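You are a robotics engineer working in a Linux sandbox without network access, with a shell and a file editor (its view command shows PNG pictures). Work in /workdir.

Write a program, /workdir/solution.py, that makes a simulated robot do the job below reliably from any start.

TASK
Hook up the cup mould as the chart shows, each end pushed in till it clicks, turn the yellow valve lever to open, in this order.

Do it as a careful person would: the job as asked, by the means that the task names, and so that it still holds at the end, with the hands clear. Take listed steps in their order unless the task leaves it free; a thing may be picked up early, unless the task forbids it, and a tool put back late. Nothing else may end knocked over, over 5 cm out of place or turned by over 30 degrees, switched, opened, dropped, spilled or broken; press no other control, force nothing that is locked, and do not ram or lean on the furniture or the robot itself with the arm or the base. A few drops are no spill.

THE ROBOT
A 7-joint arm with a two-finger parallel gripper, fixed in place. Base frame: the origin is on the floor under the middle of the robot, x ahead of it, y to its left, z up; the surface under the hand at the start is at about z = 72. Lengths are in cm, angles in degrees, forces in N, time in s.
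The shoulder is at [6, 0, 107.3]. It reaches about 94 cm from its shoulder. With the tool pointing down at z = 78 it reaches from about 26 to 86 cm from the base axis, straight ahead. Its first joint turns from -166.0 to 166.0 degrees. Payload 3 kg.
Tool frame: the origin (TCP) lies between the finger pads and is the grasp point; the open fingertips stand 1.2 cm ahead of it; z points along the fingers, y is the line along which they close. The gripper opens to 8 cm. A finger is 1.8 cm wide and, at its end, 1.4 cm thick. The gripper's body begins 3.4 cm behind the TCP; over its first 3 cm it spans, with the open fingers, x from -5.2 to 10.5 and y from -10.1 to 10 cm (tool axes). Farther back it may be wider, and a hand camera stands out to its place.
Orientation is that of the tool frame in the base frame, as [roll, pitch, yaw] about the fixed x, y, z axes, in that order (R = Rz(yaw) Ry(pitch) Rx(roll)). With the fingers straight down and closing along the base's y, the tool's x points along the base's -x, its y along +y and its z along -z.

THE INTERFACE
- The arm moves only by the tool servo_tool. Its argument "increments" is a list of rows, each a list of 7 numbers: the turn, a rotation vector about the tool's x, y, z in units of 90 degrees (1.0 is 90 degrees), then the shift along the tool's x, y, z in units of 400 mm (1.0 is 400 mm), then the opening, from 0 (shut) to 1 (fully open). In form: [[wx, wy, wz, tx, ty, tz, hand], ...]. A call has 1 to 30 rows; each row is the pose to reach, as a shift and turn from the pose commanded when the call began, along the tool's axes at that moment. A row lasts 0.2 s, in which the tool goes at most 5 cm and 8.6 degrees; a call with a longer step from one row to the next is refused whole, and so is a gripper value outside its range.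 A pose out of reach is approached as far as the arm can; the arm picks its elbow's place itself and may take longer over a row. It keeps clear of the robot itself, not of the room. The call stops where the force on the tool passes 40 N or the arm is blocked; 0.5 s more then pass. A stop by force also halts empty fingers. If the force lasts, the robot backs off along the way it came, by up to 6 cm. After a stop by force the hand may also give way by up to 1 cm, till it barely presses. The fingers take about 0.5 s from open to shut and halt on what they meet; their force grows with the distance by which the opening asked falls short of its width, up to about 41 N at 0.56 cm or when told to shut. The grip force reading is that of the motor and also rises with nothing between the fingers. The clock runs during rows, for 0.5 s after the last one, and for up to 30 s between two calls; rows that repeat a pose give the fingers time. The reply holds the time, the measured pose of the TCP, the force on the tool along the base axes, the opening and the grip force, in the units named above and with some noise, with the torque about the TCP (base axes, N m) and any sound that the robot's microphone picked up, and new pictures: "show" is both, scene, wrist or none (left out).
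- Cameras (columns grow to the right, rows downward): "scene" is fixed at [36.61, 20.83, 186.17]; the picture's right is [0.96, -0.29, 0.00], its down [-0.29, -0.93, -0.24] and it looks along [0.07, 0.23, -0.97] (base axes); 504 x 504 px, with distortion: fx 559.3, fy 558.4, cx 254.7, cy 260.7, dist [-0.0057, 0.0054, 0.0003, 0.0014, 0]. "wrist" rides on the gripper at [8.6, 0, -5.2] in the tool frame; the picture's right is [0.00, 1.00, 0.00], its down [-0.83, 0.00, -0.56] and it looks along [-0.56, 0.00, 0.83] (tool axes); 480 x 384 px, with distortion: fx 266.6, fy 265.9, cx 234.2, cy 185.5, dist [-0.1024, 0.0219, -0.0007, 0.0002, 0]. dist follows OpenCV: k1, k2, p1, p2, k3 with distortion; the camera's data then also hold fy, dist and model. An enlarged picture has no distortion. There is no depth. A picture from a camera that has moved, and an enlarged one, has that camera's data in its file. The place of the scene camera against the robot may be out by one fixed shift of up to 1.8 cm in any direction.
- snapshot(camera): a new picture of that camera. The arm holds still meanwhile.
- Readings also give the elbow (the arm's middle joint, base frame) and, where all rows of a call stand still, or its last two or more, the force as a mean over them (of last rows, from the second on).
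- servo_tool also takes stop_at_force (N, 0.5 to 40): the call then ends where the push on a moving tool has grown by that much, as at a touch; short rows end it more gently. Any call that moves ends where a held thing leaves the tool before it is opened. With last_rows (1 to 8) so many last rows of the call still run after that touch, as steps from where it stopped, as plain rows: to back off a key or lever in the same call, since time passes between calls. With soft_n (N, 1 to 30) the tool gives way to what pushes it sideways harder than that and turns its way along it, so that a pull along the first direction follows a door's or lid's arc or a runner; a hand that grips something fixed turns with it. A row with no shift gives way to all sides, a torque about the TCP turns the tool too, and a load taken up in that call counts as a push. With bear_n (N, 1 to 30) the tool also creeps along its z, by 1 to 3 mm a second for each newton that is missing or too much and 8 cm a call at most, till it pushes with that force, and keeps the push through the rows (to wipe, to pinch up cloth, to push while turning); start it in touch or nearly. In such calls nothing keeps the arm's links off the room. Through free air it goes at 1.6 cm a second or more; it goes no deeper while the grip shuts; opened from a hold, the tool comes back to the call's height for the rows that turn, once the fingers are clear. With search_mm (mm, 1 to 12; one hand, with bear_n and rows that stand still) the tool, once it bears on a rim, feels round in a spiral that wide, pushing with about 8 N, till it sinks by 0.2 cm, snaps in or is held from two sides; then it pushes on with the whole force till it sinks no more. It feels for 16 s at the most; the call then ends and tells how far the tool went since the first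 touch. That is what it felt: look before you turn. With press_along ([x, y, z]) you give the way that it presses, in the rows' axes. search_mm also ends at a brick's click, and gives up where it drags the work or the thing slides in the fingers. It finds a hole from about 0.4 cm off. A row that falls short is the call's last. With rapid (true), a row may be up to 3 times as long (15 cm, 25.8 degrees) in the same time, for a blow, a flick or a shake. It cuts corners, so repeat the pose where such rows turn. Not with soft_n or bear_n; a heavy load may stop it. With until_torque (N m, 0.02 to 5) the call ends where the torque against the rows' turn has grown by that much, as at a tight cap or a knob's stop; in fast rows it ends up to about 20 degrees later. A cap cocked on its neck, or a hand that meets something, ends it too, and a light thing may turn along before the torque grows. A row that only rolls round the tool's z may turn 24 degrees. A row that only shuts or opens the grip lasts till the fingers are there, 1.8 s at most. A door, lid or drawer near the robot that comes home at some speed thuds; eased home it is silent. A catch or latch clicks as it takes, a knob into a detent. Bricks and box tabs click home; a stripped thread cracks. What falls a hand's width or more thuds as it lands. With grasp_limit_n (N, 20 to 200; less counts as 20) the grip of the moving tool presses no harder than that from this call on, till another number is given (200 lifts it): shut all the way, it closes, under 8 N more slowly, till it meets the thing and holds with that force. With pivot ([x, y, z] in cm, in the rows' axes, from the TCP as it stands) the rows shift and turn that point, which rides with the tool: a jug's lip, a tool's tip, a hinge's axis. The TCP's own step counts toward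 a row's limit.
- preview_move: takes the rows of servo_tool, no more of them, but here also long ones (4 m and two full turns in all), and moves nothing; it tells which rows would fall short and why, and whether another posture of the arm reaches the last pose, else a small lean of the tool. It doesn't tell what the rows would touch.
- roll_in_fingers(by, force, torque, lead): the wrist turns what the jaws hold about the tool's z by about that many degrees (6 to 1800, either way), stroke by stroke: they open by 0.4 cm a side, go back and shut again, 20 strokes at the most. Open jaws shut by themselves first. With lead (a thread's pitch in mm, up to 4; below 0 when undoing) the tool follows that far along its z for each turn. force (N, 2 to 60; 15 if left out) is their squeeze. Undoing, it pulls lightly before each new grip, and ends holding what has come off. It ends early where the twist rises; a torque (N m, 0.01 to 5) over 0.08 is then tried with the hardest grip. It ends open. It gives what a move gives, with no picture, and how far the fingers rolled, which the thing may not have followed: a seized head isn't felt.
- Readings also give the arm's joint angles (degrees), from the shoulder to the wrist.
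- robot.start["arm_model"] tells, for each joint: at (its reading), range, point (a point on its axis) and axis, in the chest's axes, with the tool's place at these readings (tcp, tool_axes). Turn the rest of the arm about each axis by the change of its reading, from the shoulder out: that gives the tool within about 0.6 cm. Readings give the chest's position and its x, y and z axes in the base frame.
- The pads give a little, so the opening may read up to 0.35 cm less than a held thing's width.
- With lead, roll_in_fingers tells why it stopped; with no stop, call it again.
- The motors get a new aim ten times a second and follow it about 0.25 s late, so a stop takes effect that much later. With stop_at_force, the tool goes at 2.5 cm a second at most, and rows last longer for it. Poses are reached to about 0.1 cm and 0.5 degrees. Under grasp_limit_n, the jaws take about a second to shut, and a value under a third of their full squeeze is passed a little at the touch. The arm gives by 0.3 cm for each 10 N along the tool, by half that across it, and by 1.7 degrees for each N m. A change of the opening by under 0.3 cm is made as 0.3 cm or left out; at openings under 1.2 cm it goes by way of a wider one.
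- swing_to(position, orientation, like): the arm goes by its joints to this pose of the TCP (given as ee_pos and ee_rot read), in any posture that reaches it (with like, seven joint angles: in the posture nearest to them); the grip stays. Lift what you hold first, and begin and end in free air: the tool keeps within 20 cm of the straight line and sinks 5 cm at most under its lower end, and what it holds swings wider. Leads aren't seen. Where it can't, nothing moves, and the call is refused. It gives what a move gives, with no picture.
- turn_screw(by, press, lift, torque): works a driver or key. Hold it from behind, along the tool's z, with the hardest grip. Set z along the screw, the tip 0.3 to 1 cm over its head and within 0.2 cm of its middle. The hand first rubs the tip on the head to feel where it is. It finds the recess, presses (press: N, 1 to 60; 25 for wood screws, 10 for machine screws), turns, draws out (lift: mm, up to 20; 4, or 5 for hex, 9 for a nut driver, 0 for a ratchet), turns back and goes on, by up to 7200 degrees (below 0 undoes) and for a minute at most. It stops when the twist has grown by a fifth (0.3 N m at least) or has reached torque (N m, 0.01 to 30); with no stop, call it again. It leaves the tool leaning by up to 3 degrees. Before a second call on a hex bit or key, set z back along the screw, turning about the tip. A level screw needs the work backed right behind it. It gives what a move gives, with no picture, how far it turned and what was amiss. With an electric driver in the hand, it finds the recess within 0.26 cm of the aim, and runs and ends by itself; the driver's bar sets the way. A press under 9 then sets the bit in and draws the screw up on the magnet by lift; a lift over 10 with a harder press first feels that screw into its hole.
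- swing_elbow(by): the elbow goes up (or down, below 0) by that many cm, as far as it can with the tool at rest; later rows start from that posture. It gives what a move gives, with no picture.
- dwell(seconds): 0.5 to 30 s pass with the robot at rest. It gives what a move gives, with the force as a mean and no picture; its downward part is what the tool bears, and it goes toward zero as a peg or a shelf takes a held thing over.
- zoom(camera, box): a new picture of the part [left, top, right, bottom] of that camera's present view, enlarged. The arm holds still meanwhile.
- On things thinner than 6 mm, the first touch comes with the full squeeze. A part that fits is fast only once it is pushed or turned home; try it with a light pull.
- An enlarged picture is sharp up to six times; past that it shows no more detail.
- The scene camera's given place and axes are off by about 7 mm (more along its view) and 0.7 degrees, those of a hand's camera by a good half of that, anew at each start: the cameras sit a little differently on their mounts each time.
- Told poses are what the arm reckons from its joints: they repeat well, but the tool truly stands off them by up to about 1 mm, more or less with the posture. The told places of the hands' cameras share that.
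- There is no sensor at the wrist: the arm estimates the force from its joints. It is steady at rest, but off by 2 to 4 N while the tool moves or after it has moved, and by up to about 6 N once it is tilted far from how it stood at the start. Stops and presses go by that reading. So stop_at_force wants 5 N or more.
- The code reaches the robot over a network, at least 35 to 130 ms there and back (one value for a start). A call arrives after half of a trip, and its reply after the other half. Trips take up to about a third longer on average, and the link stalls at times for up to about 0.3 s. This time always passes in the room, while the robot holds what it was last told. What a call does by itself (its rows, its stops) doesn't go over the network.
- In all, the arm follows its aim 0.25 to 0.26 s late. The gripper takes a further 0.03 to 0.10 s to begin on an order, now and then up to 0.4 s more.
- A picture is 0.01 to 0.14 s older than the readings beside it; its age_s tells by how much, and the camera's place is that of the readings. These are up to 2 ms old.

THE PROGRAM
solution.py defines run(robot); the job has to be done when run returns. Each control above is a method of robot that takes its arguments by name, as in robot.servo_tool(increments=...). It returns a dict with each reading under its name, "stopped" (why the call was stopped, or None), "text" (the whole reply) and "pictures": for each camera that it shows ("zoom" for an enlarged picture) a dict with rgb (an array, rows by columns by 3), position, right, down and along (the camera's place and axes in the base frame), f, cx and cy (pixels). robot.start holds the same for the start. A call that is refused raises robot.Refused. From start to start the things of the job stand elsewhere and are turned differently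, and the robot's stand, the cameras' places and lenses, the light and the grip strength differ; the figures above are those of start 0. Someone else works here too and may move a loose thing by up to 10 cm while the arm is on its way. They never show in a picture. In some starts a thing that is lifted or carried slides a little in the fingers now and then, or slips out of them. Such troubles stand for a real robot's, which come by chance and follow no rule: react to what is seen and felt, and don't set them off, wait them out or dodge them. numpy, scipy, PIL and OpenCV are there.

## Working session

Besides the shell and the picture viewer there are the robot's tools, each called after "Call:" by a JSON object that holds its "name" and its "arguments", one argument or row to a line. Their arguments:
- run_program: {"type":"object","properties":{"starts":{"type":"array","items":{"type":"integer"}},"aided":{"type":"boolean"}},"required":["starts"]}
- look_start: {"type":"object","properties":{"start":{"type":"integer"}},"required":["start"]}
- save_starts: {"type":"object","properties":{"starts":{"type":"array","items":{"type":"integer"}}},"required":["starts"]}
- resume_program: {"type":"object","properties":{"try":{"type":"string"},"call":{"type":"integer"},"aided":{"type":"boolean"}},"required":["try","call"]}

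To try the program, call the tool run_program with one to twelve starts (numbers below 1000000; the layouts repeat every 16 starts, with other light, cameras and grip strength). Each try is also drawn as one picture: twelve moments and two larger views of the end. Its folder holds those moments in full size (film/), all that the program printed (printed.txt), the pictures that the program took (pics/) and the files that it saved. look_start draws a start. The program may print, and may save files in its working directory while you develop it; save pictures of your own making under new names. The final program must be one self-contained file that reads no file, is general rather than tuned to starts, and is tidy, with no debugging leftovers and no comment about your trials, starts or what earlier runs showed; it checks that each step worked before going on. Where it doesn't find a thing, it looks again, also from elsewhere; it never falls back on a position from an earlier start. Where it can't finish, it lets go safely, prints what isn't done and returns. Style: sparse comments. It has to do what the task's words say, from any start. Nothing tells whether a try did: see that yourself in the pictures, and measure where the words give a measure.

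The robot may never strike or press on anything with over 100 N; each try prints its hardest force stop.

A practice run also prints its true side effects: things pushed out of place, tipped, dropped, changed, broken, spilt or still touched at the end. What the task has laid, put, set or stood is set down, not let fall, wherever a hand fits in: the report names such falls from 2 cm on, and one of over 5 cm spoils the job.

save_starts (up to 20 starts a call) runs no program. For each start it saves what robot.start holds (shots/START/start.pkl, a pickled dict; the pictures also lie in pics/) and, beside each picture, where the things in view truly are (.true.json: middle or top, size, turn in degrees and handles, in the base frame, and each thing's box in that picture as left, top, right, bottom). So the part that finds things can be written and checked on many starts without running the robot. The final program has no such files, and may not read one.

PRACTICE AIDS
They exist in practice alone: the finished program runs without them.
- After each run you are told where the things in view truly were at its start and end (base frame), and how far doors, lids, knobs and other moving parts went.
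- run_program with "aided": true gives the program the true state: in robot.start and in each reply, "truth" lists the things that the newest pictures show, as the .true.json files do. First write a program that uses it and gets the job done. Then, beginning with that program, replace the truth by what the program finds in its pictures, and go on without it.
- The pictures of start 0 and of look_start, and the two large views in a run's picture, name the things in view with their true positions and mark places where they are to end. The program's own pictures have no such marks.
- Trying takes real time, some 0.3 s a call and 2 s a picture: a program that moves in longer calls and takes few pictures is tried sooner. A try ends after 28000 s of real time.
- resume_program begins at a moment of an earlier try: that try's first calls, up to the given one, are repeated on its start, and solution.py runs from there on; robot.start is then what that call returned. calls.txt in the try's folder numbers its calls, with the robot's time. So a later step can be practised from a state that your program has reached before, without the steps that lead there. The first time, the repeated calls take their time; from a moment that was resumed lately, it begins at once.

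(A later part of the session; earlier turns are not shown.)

View /workdir/tmp/m.png

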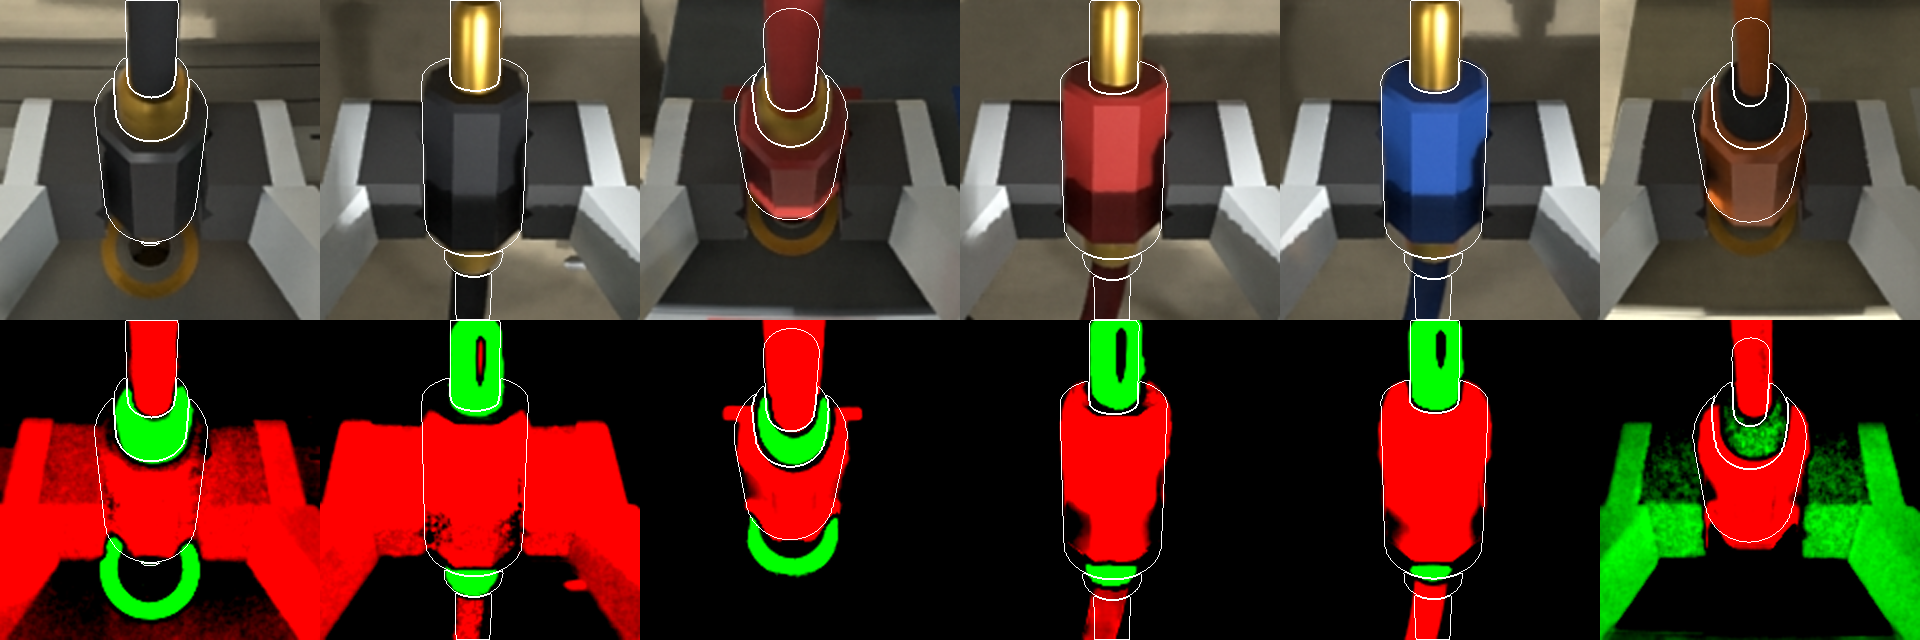

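```bash
cd /workdir && wc -l src/*.py dev.py && cat src/a_base.py src/b_bench.py
```

```text
  119 src/a_base.py
   89 src/b_bench.py
  200 src/c_see.py
  104 src/d_arm.py
  177 src/e_plan.py
  345 src/f_job.py
   77 dev.py
 1111 total
"""Hooks up the cup mould as its chart shows, then opens the water valve.

Bench frame (cm): the origin is on the table under the valve's axis, x runs
along the row of boxes, y into their fronts, z up. A heading is the angle of a
direction about z, in degrees from x.
"""
import itertools
from dataclasses import dataclass

import cv2
import numpy as np
from scipy import ndimage
from scipy.optimize import least_squares
from scipy.spatial import cKDTree
from scipy.spatial.transform import Rotation

X, Y, Z = np.eye(3)
TABLE_HEIGHT = 72.0

# The equipment, in the bench frame.
FACE, BOX_BACK, BOX_TOP = -3.6, 7.5, 8.0
BOXES = ((-4.3, 8.3), (12.7, 40.3), (44.7, 57.3))
SOCKETS = np.array([[x, FACE, 6.0] for x in (-1, 5, 15, 19.5, 24, 28.5, 33.5, 38, 48, 54)])


def unit(v):
    return np.asarray(v, float) / np.linalg.norm(v)


def turn(axis, degrees):
    return Rotation.from_rotvec(unit(axis) * np.radians(degrees)).as_matrix()


def direction(heading, pitch=0.0):
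    h, p = np.radians([heading, pitch])
    return np.array([np.cos(h) * np.cos(p), np.sin(h) * np.cos(p), np.sin(p)])


def heading_of(d):
    return np.degrees(np.arctan2(d[1], d[0]))


def pitch_of(d):
    return np.degrees(np.arcsin(np.clip(d[2], -1, 1)))


def wrap(angle, about=0.0):
    return (angle - about + 180) % 360 - 180 + about


def blur(image, sigma):
    return cv2.GaussianBlur(image, (0, 0), sigma)


@dataclass
class Frame:
    origin: np.ndarray
    axes: np.ndarray

    def shifted(self, offset, yaw=0.0):
        """Shifted and turned along its own axes."""
        return Frame(self.origin + self.axes @ offset, self.axes @ turn(Z, yaw))

    def raised(self, by):
        return Frame(self.origin + by * Z, self.axes)

    def inside(self, other):
        return Frame((self.origin - other.origin) @ other.axes, other.axes.T @ self.axes)


class View:
    """A picture and its camera, in a frame; mount is the camera's error on its mount."""

    def __init__(self, picture, frame, mount=np.zeros(6)):
        u, _, vt = np.linalg.svd([picture["right"], picture["down"], picture["along"]])
        axes = u @ vt
        self.rgb = picture["rgb"]
        self.place = (picture["position"] + mount[:3] @ axes - frame.origin) @ frame.axes
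        self.axes = Rotation.from_rotvec(np.radians(mount[3:])).as_matrix() @ axes @ frame.axes
        self.focal = np.array([picture["f"], picture.get("fy", picture["f"])])
        self.centre = np.array([picture["cx"], picture["cy"]])
        self.dist = np.array(picture.get("dist", np.zeros(5)), float)

    def project(self, points):
        q = (points - self.place) @ self.axes.T
        depth = np.maximum(q[..., 2], 1e-3)
        x, y = np.clip(q[..., 0] / depth, -2, 2), np.clip(q[..., 1] / depth, -2, 2)
        k1, k2, p1, p2, k3 = self.dist
        r2 = x * x + y * y
        capped = np.minimum(r2, 2.0)
        gain = 1 + capped * (k1 + capped * (k2 + capped * k3))
        xd = x * gain + 2 * p1 * x * y + p2 * (r2 + 2 * x * x)
        yd = y * gain + 2 * p2 * x * y + p1 * (r2 + 2 * y * y)
        return np.stack([xd, yd], -1) * self.focal + self.centre

    def rays(self, pixels):
        matrix = np.array([[self.focal[0], 0, self.centre[0]], [0, self.focal[1], self.centre[1]], [0, 0, 1]])
        flat = cv2.undistortPoints(np.array(pixels, float).reshape(-1, 1, 2), matrix, self.dist)[:, 0]
        rays = np.c_[flat, np.ones(len(flat))] @ self.axes
        return rays / np.linalg.norm(rays, axis=1, keepdims=True)

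    def sample(self, image, points):
        """The image's values where a grid of points shows; zero outside the picture."""
        pixels = self.project(points).astype(np.float32)
        return cv2.remap(image, pixels[..., 0], pixels[..., 1], cv2.INTER_LINEAR)

    def pick(self, image, points):
        x, y = np.moveaxis(self.project(points).round().astype(int), -1, 0)
        return image[np.clip(y, 0, image.shape[0] - 1), np.clip(x, 0, image.shape[1] - 1)]

    def shows(self, points):
        """Whether points are in the picture and not behind the fingers."""
        x, y = np.moveaxis((self.project(points) - self.centre) / self.focal, -1, 0)
        ahead = (points - self.place) @ self.axes[2] > 3
        return ahead & (abs(x) < 0.8) & (y > -0.62) & (y < np.where(abs(x) < 0.25, 0.7, 0.24))


def grid(corner, across, down, columns, rows):
    return corner + np.arange(columns)[None, :, None] * across + np.arange(rows)[:, None, None] * down


# Finding the bench

def contrast(rgb, sigma):
    """Local contrast in brightness, red-green and yellow-blue."""
    r, g, b = np.log(blur(rgb.astype(np.float32), 0.7) + 12).transpose(2, 0, 1)
    channels = np.dstack([(r + g + b) / 3, r - g, (r + g) / 2 - b])
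    return np.tanh((channels - blur(channels, sigma)) * 4)


def box_tops(cell):
    """A drawing of the three box tops about x = 26.5, y = 2, and where it holds."""
    half = int(36 / cell)
    x, y, _ = grid(np.array([26.5, 2, 0]) - half * cell * (X + Y), X * cell, Y * cell,
                   2 * half + 1, 2 * half + 1).transpose(2, 0, 1)
    white, dark = (235, 235, 225), (60, 60, 60)
    patches = [(2, 2, 12.6, 11, (110, 118, 122)), (26.5, 1.6, 27.6, 10.2, (140, 142, 145)),
               (51, 2, 12.6, 11, (225, 215, 180)), (2, 6.3, 11.4, 1.8, white), (26.5, 5.2, 13, 1.8, white),
               (-1, -2.3, 3.6, 1.9, (70, 110, 200)), (5, -2.3, 3.6, 1.9, (205, 75, 70)),
               (2, 0, 5.4, 1.8, (225, 190, 50)), (51, 2, 8.3, 3.7, dark)]
    patches += [(socket[0], -2.3, 3.6, 1.9, white) for socket in SOCKETS[2:]]
    drawing = np.full(x.shape + (3,), (130, 122, 105), np.uint8)
    known = np.zeros(x.shape, bool)
    for cx, cy, width, depth, colour in patches:
        inside = (abs(x - cx) < width / 2) & (abs(y - cy) < depth / 2)
        drawing[inside] = colour
        known |= inside
    drawing[np.hypot(x - 26.5, y - 1.5) < 2.2] = dark
    return drawing, known


def match_bench(picture, frame, reach, yaws, cell):
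    """The bench frame that fits the picture best within reach of the frame's own box row, and its score."""
    drawing, known = box_tops(cell)
    pattern = contrast(drawing, 1.6 / cell) * known[..., None]
    half, span = len(pattern) // 2, int(reach / cell)
    middle = np.array([26.5, 2, BOX_TOP])
    size = 2 * (half + span) + 1
    plane = grid(middle - (half + span) * cell * (X + Y), X * cell, Y * cell, size, size)
    view = View(picture, frame)
    seen = cv2.erode(view.sample(np.ones(view.rgb.shape[:2], np.uint8), plane), np.ones((9, 9), np.uint8))
    image = contrast(view.sample(view.rgb, plane), 1.6 / cell) * seen[..., None]
    best = (-np.inf, None)
    for yaw in yaws:
        turned = cv2.warpAffine(pattern, cv2.getRotationMatrix2D((half, half), -yaw, 1), pattern.shape[:2])
        _, score, _, (i, j) = cv2.minMaxLoc(cv2.matchTemplate(image, turned, cv2.TM_CCORR))
        if score > best[0]:
            offset = middle + np.array([i - span, j - span, 0]) * cell - turn(Z, yaw) @ middle
            best = (score, frame.shifted(offset, yaw))
    return best[1], best[0] / (pattern ** 2).sum()


def find_rings(view):
    """The pixels of the sockets' orange rings near where they should be, by socket."""
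    cell, half = 0.05, 56
    radius = np.hypot(*np.mgrid[-30:31, -30:31]) * cell
    pattern = blur((abs(radius - 0.93) < 0.17).astype(np.float32), 2)
    rgb = view.rgb.astype(np.float32)
    orange = (rgb[..., 0] - rgb[..., 2]) / (rgb.sum(2) + 20)
    found = {}
    for k, socket in enumerate(SOCKETS):
        plane = grid(socket - half * cell * (X + Z), X * cell, Z * cell, 2 * half + 1, 2 * half + 1)
        fit = cv2.matchTemplate(view.sample(orange, plane), pattern, cv2.TM_CCOEFF_NORMED)
        _, score, _, (i, j) = cv2.minMaxLoc(fit)
        if score > 0.7 and 0 < min(i, j) and max(i, j) < len(fit) - 1:
            j, i = ndimage.center_of_mass(np.maximum(fit - 0.9 * score, 0))
            found[k] = view.project(plane[30, 30] + cell * (i * X + j * Z))
    return found


def calibrate(pictures, frame):
    """Fits the bench frame and the wrist camera's mount to the socket rings; None if they don't fit."""
    mount = np.zeros(6)
    for _ in range(2):
        rings = [find_rings(View(picture, frame, mount)) for picture in pictures]
        if sum(map(len, rings)) < 14:
            return None

        def misfit(q):
            bench = frame.shifted(q[:3], q[3])
            errors = [View(picture, bench, q[4:]).project(SOCKETS[list(seen)]) - list(seen.values())
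                      for picture, seen in zip(pictures, rings) if seen]
            priors = np.r_[q[4:] / 0.3, (bench.origin[2] - TABLE_HEIGHT) / 0.3] * 0.4
            return np.r_[np.concatenate(errors).ravel(), priors]

        fit = least_squares(misfit, np.r_[np.zeros(4), mount], loss="soft_l1")
        frame, mount = frame.shifted(fit.x[:3], fit.x[3]), fit.x[4:]
    return (frame, mount) if np.median(abs(fit.fun)) < 1.0 else None
```

```bash
cd /workdir && cat src/c_see.py src/d_arm.py
```

```text
# Seeing colours, plugs and lines

HOSES, LEADS = ("black", "red", "blue"), ("green", "orange")
# Hue, its tolerance and half the usual chroma, with the table taken as white.
HUES = {"red": (-8, 20, 0.36), "orange": (35, 23, 0.27), "brass": (82, 23, 0.2),
        "green": (152, 35, 0.28), "blue": (-123, 25, 0.45)}
PIN_RADIUS = {"green": 0.2, "orange": 0.3}
LENGTH = {"black": 26.6, "red": 33.6, "blue": 32.5, "green": 28.5, "orange": 34.5}
EDGE, TABLE_LEFT, TABLE_RIGHT = -26.5, -33.0, 85.0


def ramp(x, zero, one):
    return np.clip((x - zero) / (one - zero), 0, 1)


def table_colour(views):
    plane = grid(np.array([0, -22, 0.0]), X * 0.5, Y * 0.5, 110, 32)
    seen = np.concatenate([view.sample(view.rgb, plane).reshape(-1, 3) for view in views]).astype(float)
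    seen = seen[seen.min(1) > 20]
    return np.median(seen / seen[:, 1:2], 0) * np.percentile(seen[:, 1], 75)


def colour_maps(rgb, white):
    """For each colour, how surely each pixel has it; "black" takes in all greys."""
    r, g, b = np.log(blur((rgb / white).astype(np.float32), 0.6) + 0.03).transpose(2, 0, 1)
    chroma, hue = np.hypot(r - g, g - b), np.degrees(np.arctan2(g - b, r - g))
    lit = ramp(np.maximum.reduce([r, g, b]), -1.5, -1.1)
    maps = {name: lit * ramp(chroma, 0.6 * half, 1.4 * half) * ramp(abs(wrap(hue - mid)), tol + 4, tol - 4)
            for name, (mid, tol, half) in HUES.items()}
    blue = cv2.dilate(maps["blue"], np.ones((5, 5), np.uint8))
    maps["black"] = ramp(g - b, -0.04, -0.14) * ramp(chroma, 0.42, 0.32) * (1 - blue)
    return maps


@dataclass
class Plug:
    """The middle of a plug and the way its pin points."""
    centre: np.ndarray
    axis: np.ndarray
    score: float = 0.0

    def at(self, along):
        return self.centre + along * self.axis


def plug_parts(colour):
    """Cable, ferrule, body and pin as cylinders: from, to, radius, and whether it has the line's colour."""
    hose = colour in HOSES
    return ((-4.0, -2.5, 0.35 if hose else 0.24, True), (-2.5, -1.7, 0.55, False),
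            (-1.7, 1.1, 0.88, True), (1.1, 2.45, PIN_RADIUS.get(colour, 0.4), False))


def plug_maps(view, colour):
    """The maps of a plug's own colour and of its pin and ferrule."""
    return np.dstack([view.maps[colour], view.maps["brass" if colour in HOSES else "black"]])


def draw_plug(colour, plug, eye, rays, soft):
    """What plug_maps would hold along these rays."""
    offset = eye - plug.centre
    cos = rays @ plug.axis
    sin = np.sqrt(np.maximum(1 - cos ** 2, 1e-3))
    miss = abs(np.cross(rays, plug.axis) @ offset) / sin
    along = (offset @ plug.axis - cos * (rays @ offset)) / sin ** 2
    image = np.zeros((len(rays), 2))
    for start, end, radius, own in plug_parts(colour)[::1 if offset @ plug.axis > 0 else -1]:
        chord = np.sqrt(np.maximum(radius ** 2 - miss ** 2, 0)) * abs(cos) / sin
        inside = np.minimum(along + chord - start, end - along + chord) * sin
        cover = (ramp(radius - miss, -soft, soft) * ramp(inside, -soft, soft))[:, None]
        image += cover * (np.array([own, not own]) - image)
    return image


def fit_plug(colour, views, guess, prior=None):
    """Moves a drawn plug till it matches the pictures; prior(plug) adds residuals."""
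    side = unit(np.cross(Z, guess.axis))
    up = np.cross(guess.axis, side)
    plug = guess
    for soft in (0.3, 0.12):
        patches = []
        for view in views:
            if not view.shows(plug.centre):
                continue
            scale = view.focal[0] / np.linalg.norm(plug.centre - view.place)
            area = np.zeros(view.rgb.shape[:2], np.uint8)
            ends = view.project(np.array([plug.at(-2.0), plug.at(1.8)])).round().astype(int).tolist()
            cv2.line(area, *ends, 1, int(scale * 3.2))
            step = max(1, int(scale * soft))
            pixels = np.argwhere(area[::step, ::step])[:, ::-1] * step
            maps = plug_maps(view, colour)
            maps = (blur(maps, scale * soft / 2) if soft > 0.2 else maps)[pixels[:, 1], pixels[:, 0]]
            others = np.maximum.reduce([view.maps[c] for c in HOSES[1:] + LEADS if c != colour])
            weight = (1 - others[pixels[:, 1], pixels[:, 0]])[:, None] * step / np.sqrt(scale * 10)
            patches.append((view.place, view.rays(pixels), maps, weight))
        if not patches:
            return Plug(plug.centre, plug.axis)

        def moved(q, start=plug):
            return Plug(start.centre + q[:3], unit(start.axis + (q[3] * side + q[4] * up) / 2))

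        def misfit(q):
            errors = [(draw_plug(colour, moved(q), eye, rays, soft) - maps) * weight
                      for eye, rays, maps, weight in patches]
            return np.r_[np.concatenate(errors).ravel(), q * 0.02, prior(moved(q)) if prior else []]

        plug = moved(least_squares(misfit, np.zeros(5), method="lm", x_scale=0.3, ftol=1e-4, max_nfev=120).x)
    drawn = np.concatenate([draw_plug(colour, plug, eye, rays, soft) * weight for eye, rays, _, weight in patches])
    seen = np.concatenate([maps * weight for _, _, maps, weight in patches])
    found = (drawn * seen).sum(0) / ((drawn * drawn).sum(0) + 0.3)
    plug.score = min(found[0], 2 * found[1] if colour in HOSES else 1.0, 1.0)
    return plug


def find_plugs(colour, views, points, pitches, count=1, prior=None):
    """Searches the given places for plugs of one colour, best first."""
    maps = [plug_maps(view, colour) for view in views]
    totals, shown = np.zeros(len(points)), []
    for view, image in zip(views, maps):
        scale = view.focal[0] / np.median(np.linalg.norm(points - view.place, axis=1))
        near = cv2.dilate(blur(image[..., 1], scale * 0.2), np.ones((int(scale * 4) | 1,) * 2, np.uint8))
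        shown.append(view.shows(points))
        totals += shown[-1] * view.pick(blur(image[..., 0], scale * 0.45) * ramp(near, -0.2 if colour in HOSES else -2, 0.4), points)
    votes = np.sum(shown, 0)
    best = np.argsort(-totals / (votes + 0.3))[:900]
    bodies = points[best][:, None]
    axes = np.array([direction(h, p) for h in range(0, 360, 10) for p in pitches])
    # Along the axis, across it, and the weights of the two maps there.
    probes = [(s, t, 0.5, -0.3) for s in (-0.9, 0.9) for t in (-0.5, 0.5)]
    probes += [(s, t, -0.3, -0.2) for s in (-0.8, 0.8, 2.0) for t in (-1.4, 1.4)]
    probes += [(-1.9, 0, -0.5, 1), (1.9, 0, -0.5, 0.6), (2.4, 0, -0.5, 0.6), (-3.2, 0, 1, -0.8), (3.6, 0, -0.5, 0)]
    totals = np.zeros((len(best), len(axes)))
    for view, image, seen in zip(views, maps, shown):
        k = seen[best]
        across = np.cross(axes, bodies[k] - view.place)
        across /= np.linalg.norm(across, axis=2, keepdims=True)
        for s, t, *weights in probes:
            totals[k] += view.pick(image, bodies[k] + s * axes + t * across) @ weights
    totals /= votes[best][:, None] + 0.3
    plugs = []
    for _ in range(count + 1):
        i, j = np.unravel_index(totals.argmax(), totals.shape)
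        if totals[i, j] < 0.8:
            break
        plug = fit_plug(colour, views, Plug(bodies[i, 0] + 0.3 * axes[j], axes[j]), prior)
        if plug.score > 0.55 and all(np.linalg.norm(plug.centre - p.centre) > 1.5 for p in plugs):
            plug.score *= totals[i, j]
            plugs.append(plug)
        totals[np.linalg.norm(bodies[:, 0] - bodies[i, 0], axis=1) < 2.5] = 0
    return sorted(plugs, key=lambda p: -p.score)[:count]


def lattice(low, high, step):
    return np.stack(np.meshgrid(*[np.arange(a, b + 1e-6, step) for a, b in zip(low, high)]), -1).reshape(-1, 3)


def lying(weight):
    return lambda plug: weight * np.array([plug.centre[2] - 0.85, 2 * plug.axis[2]])


def ink(colour, views, points):
    """How surely a colour shows at these places, in the views that see them."""
    shown = np.array([view.shows(points) for view in views])
    values = np.array([view.pick(view.maps[colour], points) for view in views])
    return (values * shown).sum(0) / np.maximum(shown.sum(0), 1)


def trace(colour, views, a, b):
    """The course of a loose line on the table between two plugs."""
    start, end = a.at(-3.0), b.at(-3.0)
    offsets = np.arange(-50, 51) * 0.2
    chord = np.linspace(start, end, 26) * [1, 1, 0] + 0.4 * Z
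    points = chord[:, None] + offsets[:, None] * unit(np.cross(Z, end - start))
    gain = ndimage.uniform_filter1d(ink(colour, views, points) * (points[..., 1] < FACE - 0.3), 3, axis=1)
    bend = 0.6 * (offsets[:, None] - offsets) ** 2
    totals = [-offsets ** 2]
    for row in gain[1:]:
        totals.append(row + (totals[-1] - bend).max(1))
    path = [np.argmax(totals[-1] - offsets ** 2)]
    for total in totals[-2::-1]:
        path.append(np.argmax(total - bend[path[-1]]))
    course = points[np.arange(len(chord)), path[::-1]]
    return ndimage.zoom(course, (4, 1), order=1)


def read_chart(view):
    """The colour of the chart's dot for each socket, or None."""
    cell, up = 0.1, direction(90, 60)
    plane = grid(np.array([7, 11.75, 8]) + 12 * up, X * cell, up * cell, 390, 60)
    rgb = view.sample(view.rgb, plane).astype(np.float32)
    rgb /= np.maximum(np.percentile(rgb, 70, axis=(0, 1)), 1)
    dots = cv2.morphologyEx((rgb.min(2) < 0.62).astype(np.uint8), cv2.MORPH_OPEN,
                            cv2.getStructuringElement(cv2.MORPH_ELLIPSE, (11, 11)))
    labels, count = ndimage.label(dots)
    inks = {"black": (1, 1, 1), "red": (1, 0.33, 0.3), "blue": (0.35, 0.55, 1),
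            "green": (0.45, 1, 0.57), "orange": (1, 0.55, 0.24)}
    order = np.argsort([x for _, x in ndimage.center_of_mass(dots, labels, range(1, count + 1))])
    colours = [max(inks, key=lambda name: unit(inks[name]) @ np.median(rgb[labels == k + 1], 0)) for k in order]
    return colours if sorted(colours) == sorted(2 * list(inks)) else None


# Moving

SHOULDER = np.array([6, 0, 107.3])
CLEAR_HEIGHT = 14.0


class Trouble(Exception):
    """A step didn't work."""


def upright(place, heading, tilt=0.0):
    """A tool pose with the camera behind the heading and the fingers tilted towards it."""
    x, z = -direction(heading, tilt), direction(heading, tilt - 90)
    return Frame(np.array(place, float), np.column_stack([x, np.cross(z, x), z]))


class Arm:
    """The robot, with its poses in the bench frame."""

    def __init__(self, robot, bench):
        self.robot, self.bench = robot, bench
        self.reply, self.opening = robot.start, 8.0

    @property
    def tool(self):
        axes = Rotation.from_euler("xyz", self.reply["ee_rot"], degrees=True).as_matrix()
        return Frame(np.array(self.reply["ee_pos"], float), axes)

    @property
    def pose(self):
        return self.tool.inside(self.bench)

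    @property
    def shoulder(self):
        return (SHOULDER - self.bench.origin) @ self.bench.axes

    @property
    def width(self):
        return self.reply["gripper_width"]

    def coordinates(self, pose):
        """Place, lean and heading; the heading is counted within the last joint's range."""
        lean = np.cross(-Z, pose.axes[:, 2])
        lean *= np.arccos(np.clip(-pose.axes[2, 2], -1, 1)) / max(np.linalg.norm(lean), 1e-9)
        heading = heading_of(Rotation.from_rotvec(-lean).apply(-pose.axes[:, 0]))
        return np.r_[pose.origin, np.degrees(lean[:2]), wrap(heading, heading_of(pose.origin - self.shoulder) + 45)]

    def steps(self, poses, step, angle):
        way, a = [], self.coordinates(self.pose)
        for b in map(self.coordinates, poses):
            turning = np.linalg.norm(b[3:5] - a[3:5]) + abs(b[5] - a[5])
            count = int(max(np.linalg.norm(b[:3] - a[:3]) / step, turning / angle)) + 1
            for q in np.linspace(a, b, count + 1)[1:]:
                lean = Rotation.from_rotvec(np.radians([q[3], q[4], 0])).as_matrix()
                way.append(Frame(q[:3], lean @ upright(q[:3], q[5]).axes))
            a = b
        return way

    def rows(self, way):
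        here = self.pose
        return [np.r_[Rotation.from_matrix(step.axes).as_rotvec() / (np.pi / 2), step.origin / 40,
                      self.opening / 8].tolist() for step in (pose.inside(here) for pose in way)]

    def reaches(self, poses):
        way = self.steps(poses, 40, 70)
        keep = np.unique(np.linspace(0, len(way) - 1, 30).round().astype(int))
        try:
            return "fall short" not in self.robot.preview_move(increments=self.rows([way[k] for k in keep]))["text"]
        except self.robot.Refused:
            return False

    def move(self, *poses, step=4.5, angle=8.0, **options):
        """Goes through the poses; tells whether it got to the last one."""
        way = self.steps(poses, step, angle)
        while way:
            part, way = way[:29], way[29:]
            self.reply = self.robot.servo_tool(increments=self.rows(part + part[-1:]), **options)
            off = part[-1].inside(self.pose)
            if self.reply["stopped"] or np.linalg.norm(off.origin) > 1.0 or np.trace(off.axes) < 2.995:
                return False
            way = way and self.steps(way[:1], 4.9, 8.5) + way[1:]
        return True

    def stay(self, rows, **options):
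        self.reply = self.robot.servo_tool(increments=[[0.0] * 6 + [self.opening / 8]] * rows, **options)

    def grip(self, opening):
        self.opening = opening
        self.stay(3)

    def travel(self, pose, opening):
        """Goes there over the top of the boxes, with an empty hand."""
        here = self.pose
        height = max(CLEAR_HEIGHT, min(here.origin[2], pose.origin[2]))
        way = [p.raised(height - p.origin[2]) for p in (here, pose) if p.origin[2] < height]
        if here.origin[2] < height and opening != self.opening:
            self.move(way.pop(0))
        self.opening = opening
        return self.move(*way, pose)

    def picture(self, camera="wrist"):
        return self.robot.snapshot(camera=camera)["pictures"][camera]
```

```bash
cd /workdir && cat src/e_plan.py
```

```text
# Planning grasps

HAND = np.concatenate([lattice(low, high, 0.85) for low, high in (
    ((-1.7, -10.2, -4.25), (1.7, 10.2, -3.4)), ((-2.55, -10.2, -8.4), (2.55, 10.2, -5.0)),
    ((-5.3, -3.4, -8.1), (-2.7, 3.4, -4.7)), ((2.4, -1.7, -8.4), (10.9, 1.7, -5.0)))])
READY, SEATED = -3.4 * Y, -1.1 * Y


@dataclass
class Line:
    """A hose or lead that isn't hooked up: its free plugs, and its course on the table."""
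    colour: str
    plugs: list
    course: np.ndarray

    def beads(self):
        """Spheres (x, y, z, radius) that cover it."""
        spheres = [np.r_[plug.at(s), radius] for plug in self.plugs
                   for s, radius in ((-2.1, 0.55), (-1.1, 0.92), (-0.3, 0.92), (0.5, 0.92), (1.6, 0.4), (2.2, 0.4))]
        return np.vstack([np.c_[self.course, np.full(len(self.course), 0.38)], *spheres])


@dataclass
class Grasp:
    """The tool's pose and opening, and the plug as it then lies in the tool's frame."""
    pose: Frame
    opening: float
    held: Plug
    cost: float

    def on(self, plug, before):
        """The same grasp on a plug that isn't quite where it was before."""
        axes = rotation_between(before.axis, plug.axis) @ self.pose.axes
        return Grasp(Frame(plug.centre - axes @ self.held.centre, axes), self.opening, self.held, self.cost)


def rotation_between(a, b):
    return Rotation.align_vectors([b], [a])[0].as_matrix()


def holding(held, centre, axis, roll=0.0):
    """The tool pose that puts a plug, held by its sides, at this place."""
    def basis(along, across):
        normal = unit(np.cross(along, across))
        return np.column_stack([along, np.cross(normal, along), normal])

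    jaws = turn(axis, roll) @ np.cross(Z, axis) * -np.sign(held.axis[0])
    axes = basis(axis, jaws) @ basis(held.axis, Y).T
    return Frame(centre - axes @ held.centre, axes)


def hangs(plug):
    return plug.centre[1] < EDGE - 1 or plug.centre[2] > 3.5


def side_grasps(plug):
    """Grasps that leave the pin free: the camera behind the plug or ahead of it, the fingers leaning to the pin."""
    if hangs(plug):
        ways = [(ahead, lean, roll, abs(lean - 22) / 8 + abs(roll) / 12 + (ahead < 0))
                for ahead in (1, -1) for lean in (12, 22, 30) for roll in (0, 25, -25, 45, -45, 65, -65)]
    else:
        ways = [(-1, 12, 0, 0), (-1, 23, 0, 1.5), (-1, 2, 0, 2), (1, 12, 0, 3), (1, 23, 0, 4)]
    for ahead, lean, roll, cost in ways:
        sin, cos = np.sin(np.radians(lean)), np.cos(np.radians(lean))
        axis = np.array([ahead * cos, 0, sin])
        depth = 0.5 if hangs(plug) else 1.2 - (0.68 - 0.9 * sin) / cos
        held = Plug(depth * Z + 0.4 * axis, axis)
        yield Grasp(holding(held, plug.centre, plug.axis, roll), 4.4 if hangs(plug) else 2.7, held, cost)


def end_grasps(plug):
    """Grasps on the two shoulders of the body, which fit close to the boxes and between other lines."""
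    for side, tilt in itertools.product((1, -1), (15, 25, 35, 0, -15)):
        heading = heading_of(plug.axis)
        axes = rotation_between(direction(heading), plug.axis) @ upright(Z, heading - 90 * side, tilt).axes
        held = Plug(1.68 * Z + 0.3 * side * Y, side * Y)
        facing = direction(heading - 90 * side)[1]
        yield Grasp(Frame(plug.centre - axes @ held.centre, axes), 4.2, held, 2 + abs(tilt - 15) / 10 - 2 * facing)


class Room:
    """What stands in the hand's way: boxes, table, the plugs that are in, and loose lines."""

    def __init__(self, filled, loops, lines):
        blocks = [((a, FACE, 0), (b, BOX_BACK, BOX_TOP)) for a, b in BOXES]
        blocks += [((-0.8, -0.8, 8), (4.8, 0.8, 11.3)), ((24.2, -0.8, 8), (28.8, 3.8, 9.3)),
                   ((TABLE_LEFT, EDGE, -6), (TABLE_RIGHT, 30, 0))]
        blocks += [(SOCKETS[k] - (0.9, 4.0, 0.9), SOCKETS[k] + (0.9, 0, 0.9)) for k in filled]
        self.low, self.high = np.array(blocks, float).transpose(1, 0, 2)
        self.loops, self.lines = loops, lines
        self.beads = np.vstack([line.beads() for line in lines] + [[0, 0, -99, 0]])

    def gap(self, points):
        near = ((self.low < points.max(0) + 1) & (self.high > points.min(0) - 1)).all(1)
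        return np.maximum(self.low[near] - points[:, None], points[:, None] - self.high[near]).max(2).min(initial=1)

    def admits(self, pose, opening, margin=0.0):
        """Whether the hand fits there."""
        tips = lattice((-0.9, 0, -2.2), (0.9, 1.7, 1.2), 0.85) + [0, opening / 2, 0]
        fingers = np.vstack([tips, tips * [1, -1, 1]]) * [1, 1, 1]
        if (self.gap(fingers @ pose.axes.T + pose.origin) < 0.03
                or self.gap(HAND @ pose.axes.T + pose.origin) < 0.35 + margin):
            return False
        x, y, z = ((self.beads[:, :3] - pose.origin) @ pose.axes).T
        outside = np.array([abs(x) - 0.9 - margin, abs(y) - opening / 2 - 1.5 - margin, z - 1.2])
        return (np.linalg.norm(np.maximum(outside, 0), axis=0) > self.beads[:, 3]).all()

    def in_loop(self, point):
        return any(SOCKETS[a, 0] - 2 < point[0] < SOCKETS[b, 0] + 2 and point[1] > -19 for a, b in self.loops)

    def grasps(self, plug, kinds, margin=0.0):
        return (grasp for kind in kinds for grasp in kind(plug) if self.admits(grasp.pose, grasp.opening, margin))

    def offers(self, plug, kinds, margin=0.0):
        return not self.in_loop(plug.centre) and next(self.grasps(plug, kinds, margin), None) is not None


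def lies_on(top, bottom, views):
    """Whether one line crosses over another."""
    distance, _ = cKDTree(bottom.course[:, :2]).query(top.course[:, :2])
    crossing = top.course[distance < 0.35] * [1, 1, 0] + 0.8 * Z
    return len(crossing) > 0 and ink(top.colour, views, crossing).sum() > ink(bottom.colour, views, crossing).sum()


def first_way(colour, grasp, socket):
    """Lifts a whole line clear of the others and lowers it with its plug before the socket."""
    top, x = LENGTH[colour] + 3, socket[0]
    if colour in HOSES:
        stops = [((x, -13, top), 90), ((x, -13, 9), 90)]
    else:
        stops = [((x - 10, -13, top), 35), ((x - 3, -10, 14), 60)]
    stops += [(socket + READY + 2 * Z, 90), (socket + READY, 90)]
    return [grasp.pose.raised(top)] + [holding(grasp.held, np.array(p, float), direction(h)) for p, h in stops]


def second_way(colour, grasp, plug, anchor, socket):
    """Leads the free plug round in an arc about the line's other end, to before its socket."""
    side = np.sign(socket[0] - anchor[0])
    hub = (anchor + READY) * [1, 1, 0]
    rear = plug.at(-2.5) * [1, 1, 0] - hub
    start = [np.linalg.norm(rear), wrap(heading_of(rear), -90), wrap(heading_of(plug.axis), -90)]
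    end = [abs(socket[0] - anchor[0]), -90 + 90 * side, -90 + 180 * side]
    way = []
    for t in np.linspace(0.1, 1, 7):
        radius, bearing, heading = np.array(start) * (1 - t) + np.array(end) * t
        centre = hub + radius * direction(bearing) + 2.5 * (1 - t) * direction(heading) + 9.5 * Z
        centre[1] = min(centre[1], hub[1])
        way.append(holding(grasp.held, centre, direction(heading)))
    return way + [holding(grasp.held, socket + READY, Y)]


def new_places(line, plug, room, sooner, anchor, shoulder):
    """Places to lay one plug of a line, cheapest first: cost, middle, and the turn on the way there."""
    spots = lattice((TABLE_LEFT + 8, EDGE + 3, 0.85), (TABLE_RIGHT - 8, FACE - 3, 0.85), 1.0)
    if anchor is None:
        far = next(p for p in line.plugs if p is not plug).centre * [1, 1, 0] + 0.85 * Z
        span = np.linalg.norm(plug.centre - far)
        slack = np.linalg.norm(spots - far, axis=1) - span
        spots = spots[(slack > -0.7) & (slack < 22)]
        old = heading_of(plug.centre - far)
    else:
        slack = np.linalg.norm((spots - anchor)[:, :2], axis=1) - LENGTH[line.colour]
        spots = spots[(slack > -9) & (slack < -3.5)]
        far, span = anchor * [1, 1, 0] - 8 * Y + 0.85 * Z, 15.0
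        old = heading_of(plug.axis)
    axes = (spots - far) / np.linalg.norm(spots - far, axis=1, keepdims=True)
    turns = wrap(heading_of(axes.T) - old)
    costs = (0.15 * np.linalg.norm(spots - plug.centre, axis=1) + 0.03 * abs(turns)
             + 1.5 * np.maximum(EDGE + 6 - spots[:, 1], 0)
             + 2 * np.maximum(np.linalg.norm((spots - shoulder)[:, :2], axis=1) - 75, 0))
    courses = spots[:, None] - np.linspace(-2, span + 2, 40)[:, None] * axes[:, None]
    for other in room.lines:
        apart = cKDTree(other.beads()[:, :2]).query(courses[..., :2])[0].min(1)
        costs += ramp(apart, 2.5, 1.0) * (40 if other.colour in sooner else 2)
    return [(costs[k], spots[k], turns[k]) for k in np.argsort(costs) if abs(turns[k]) < 70]
```

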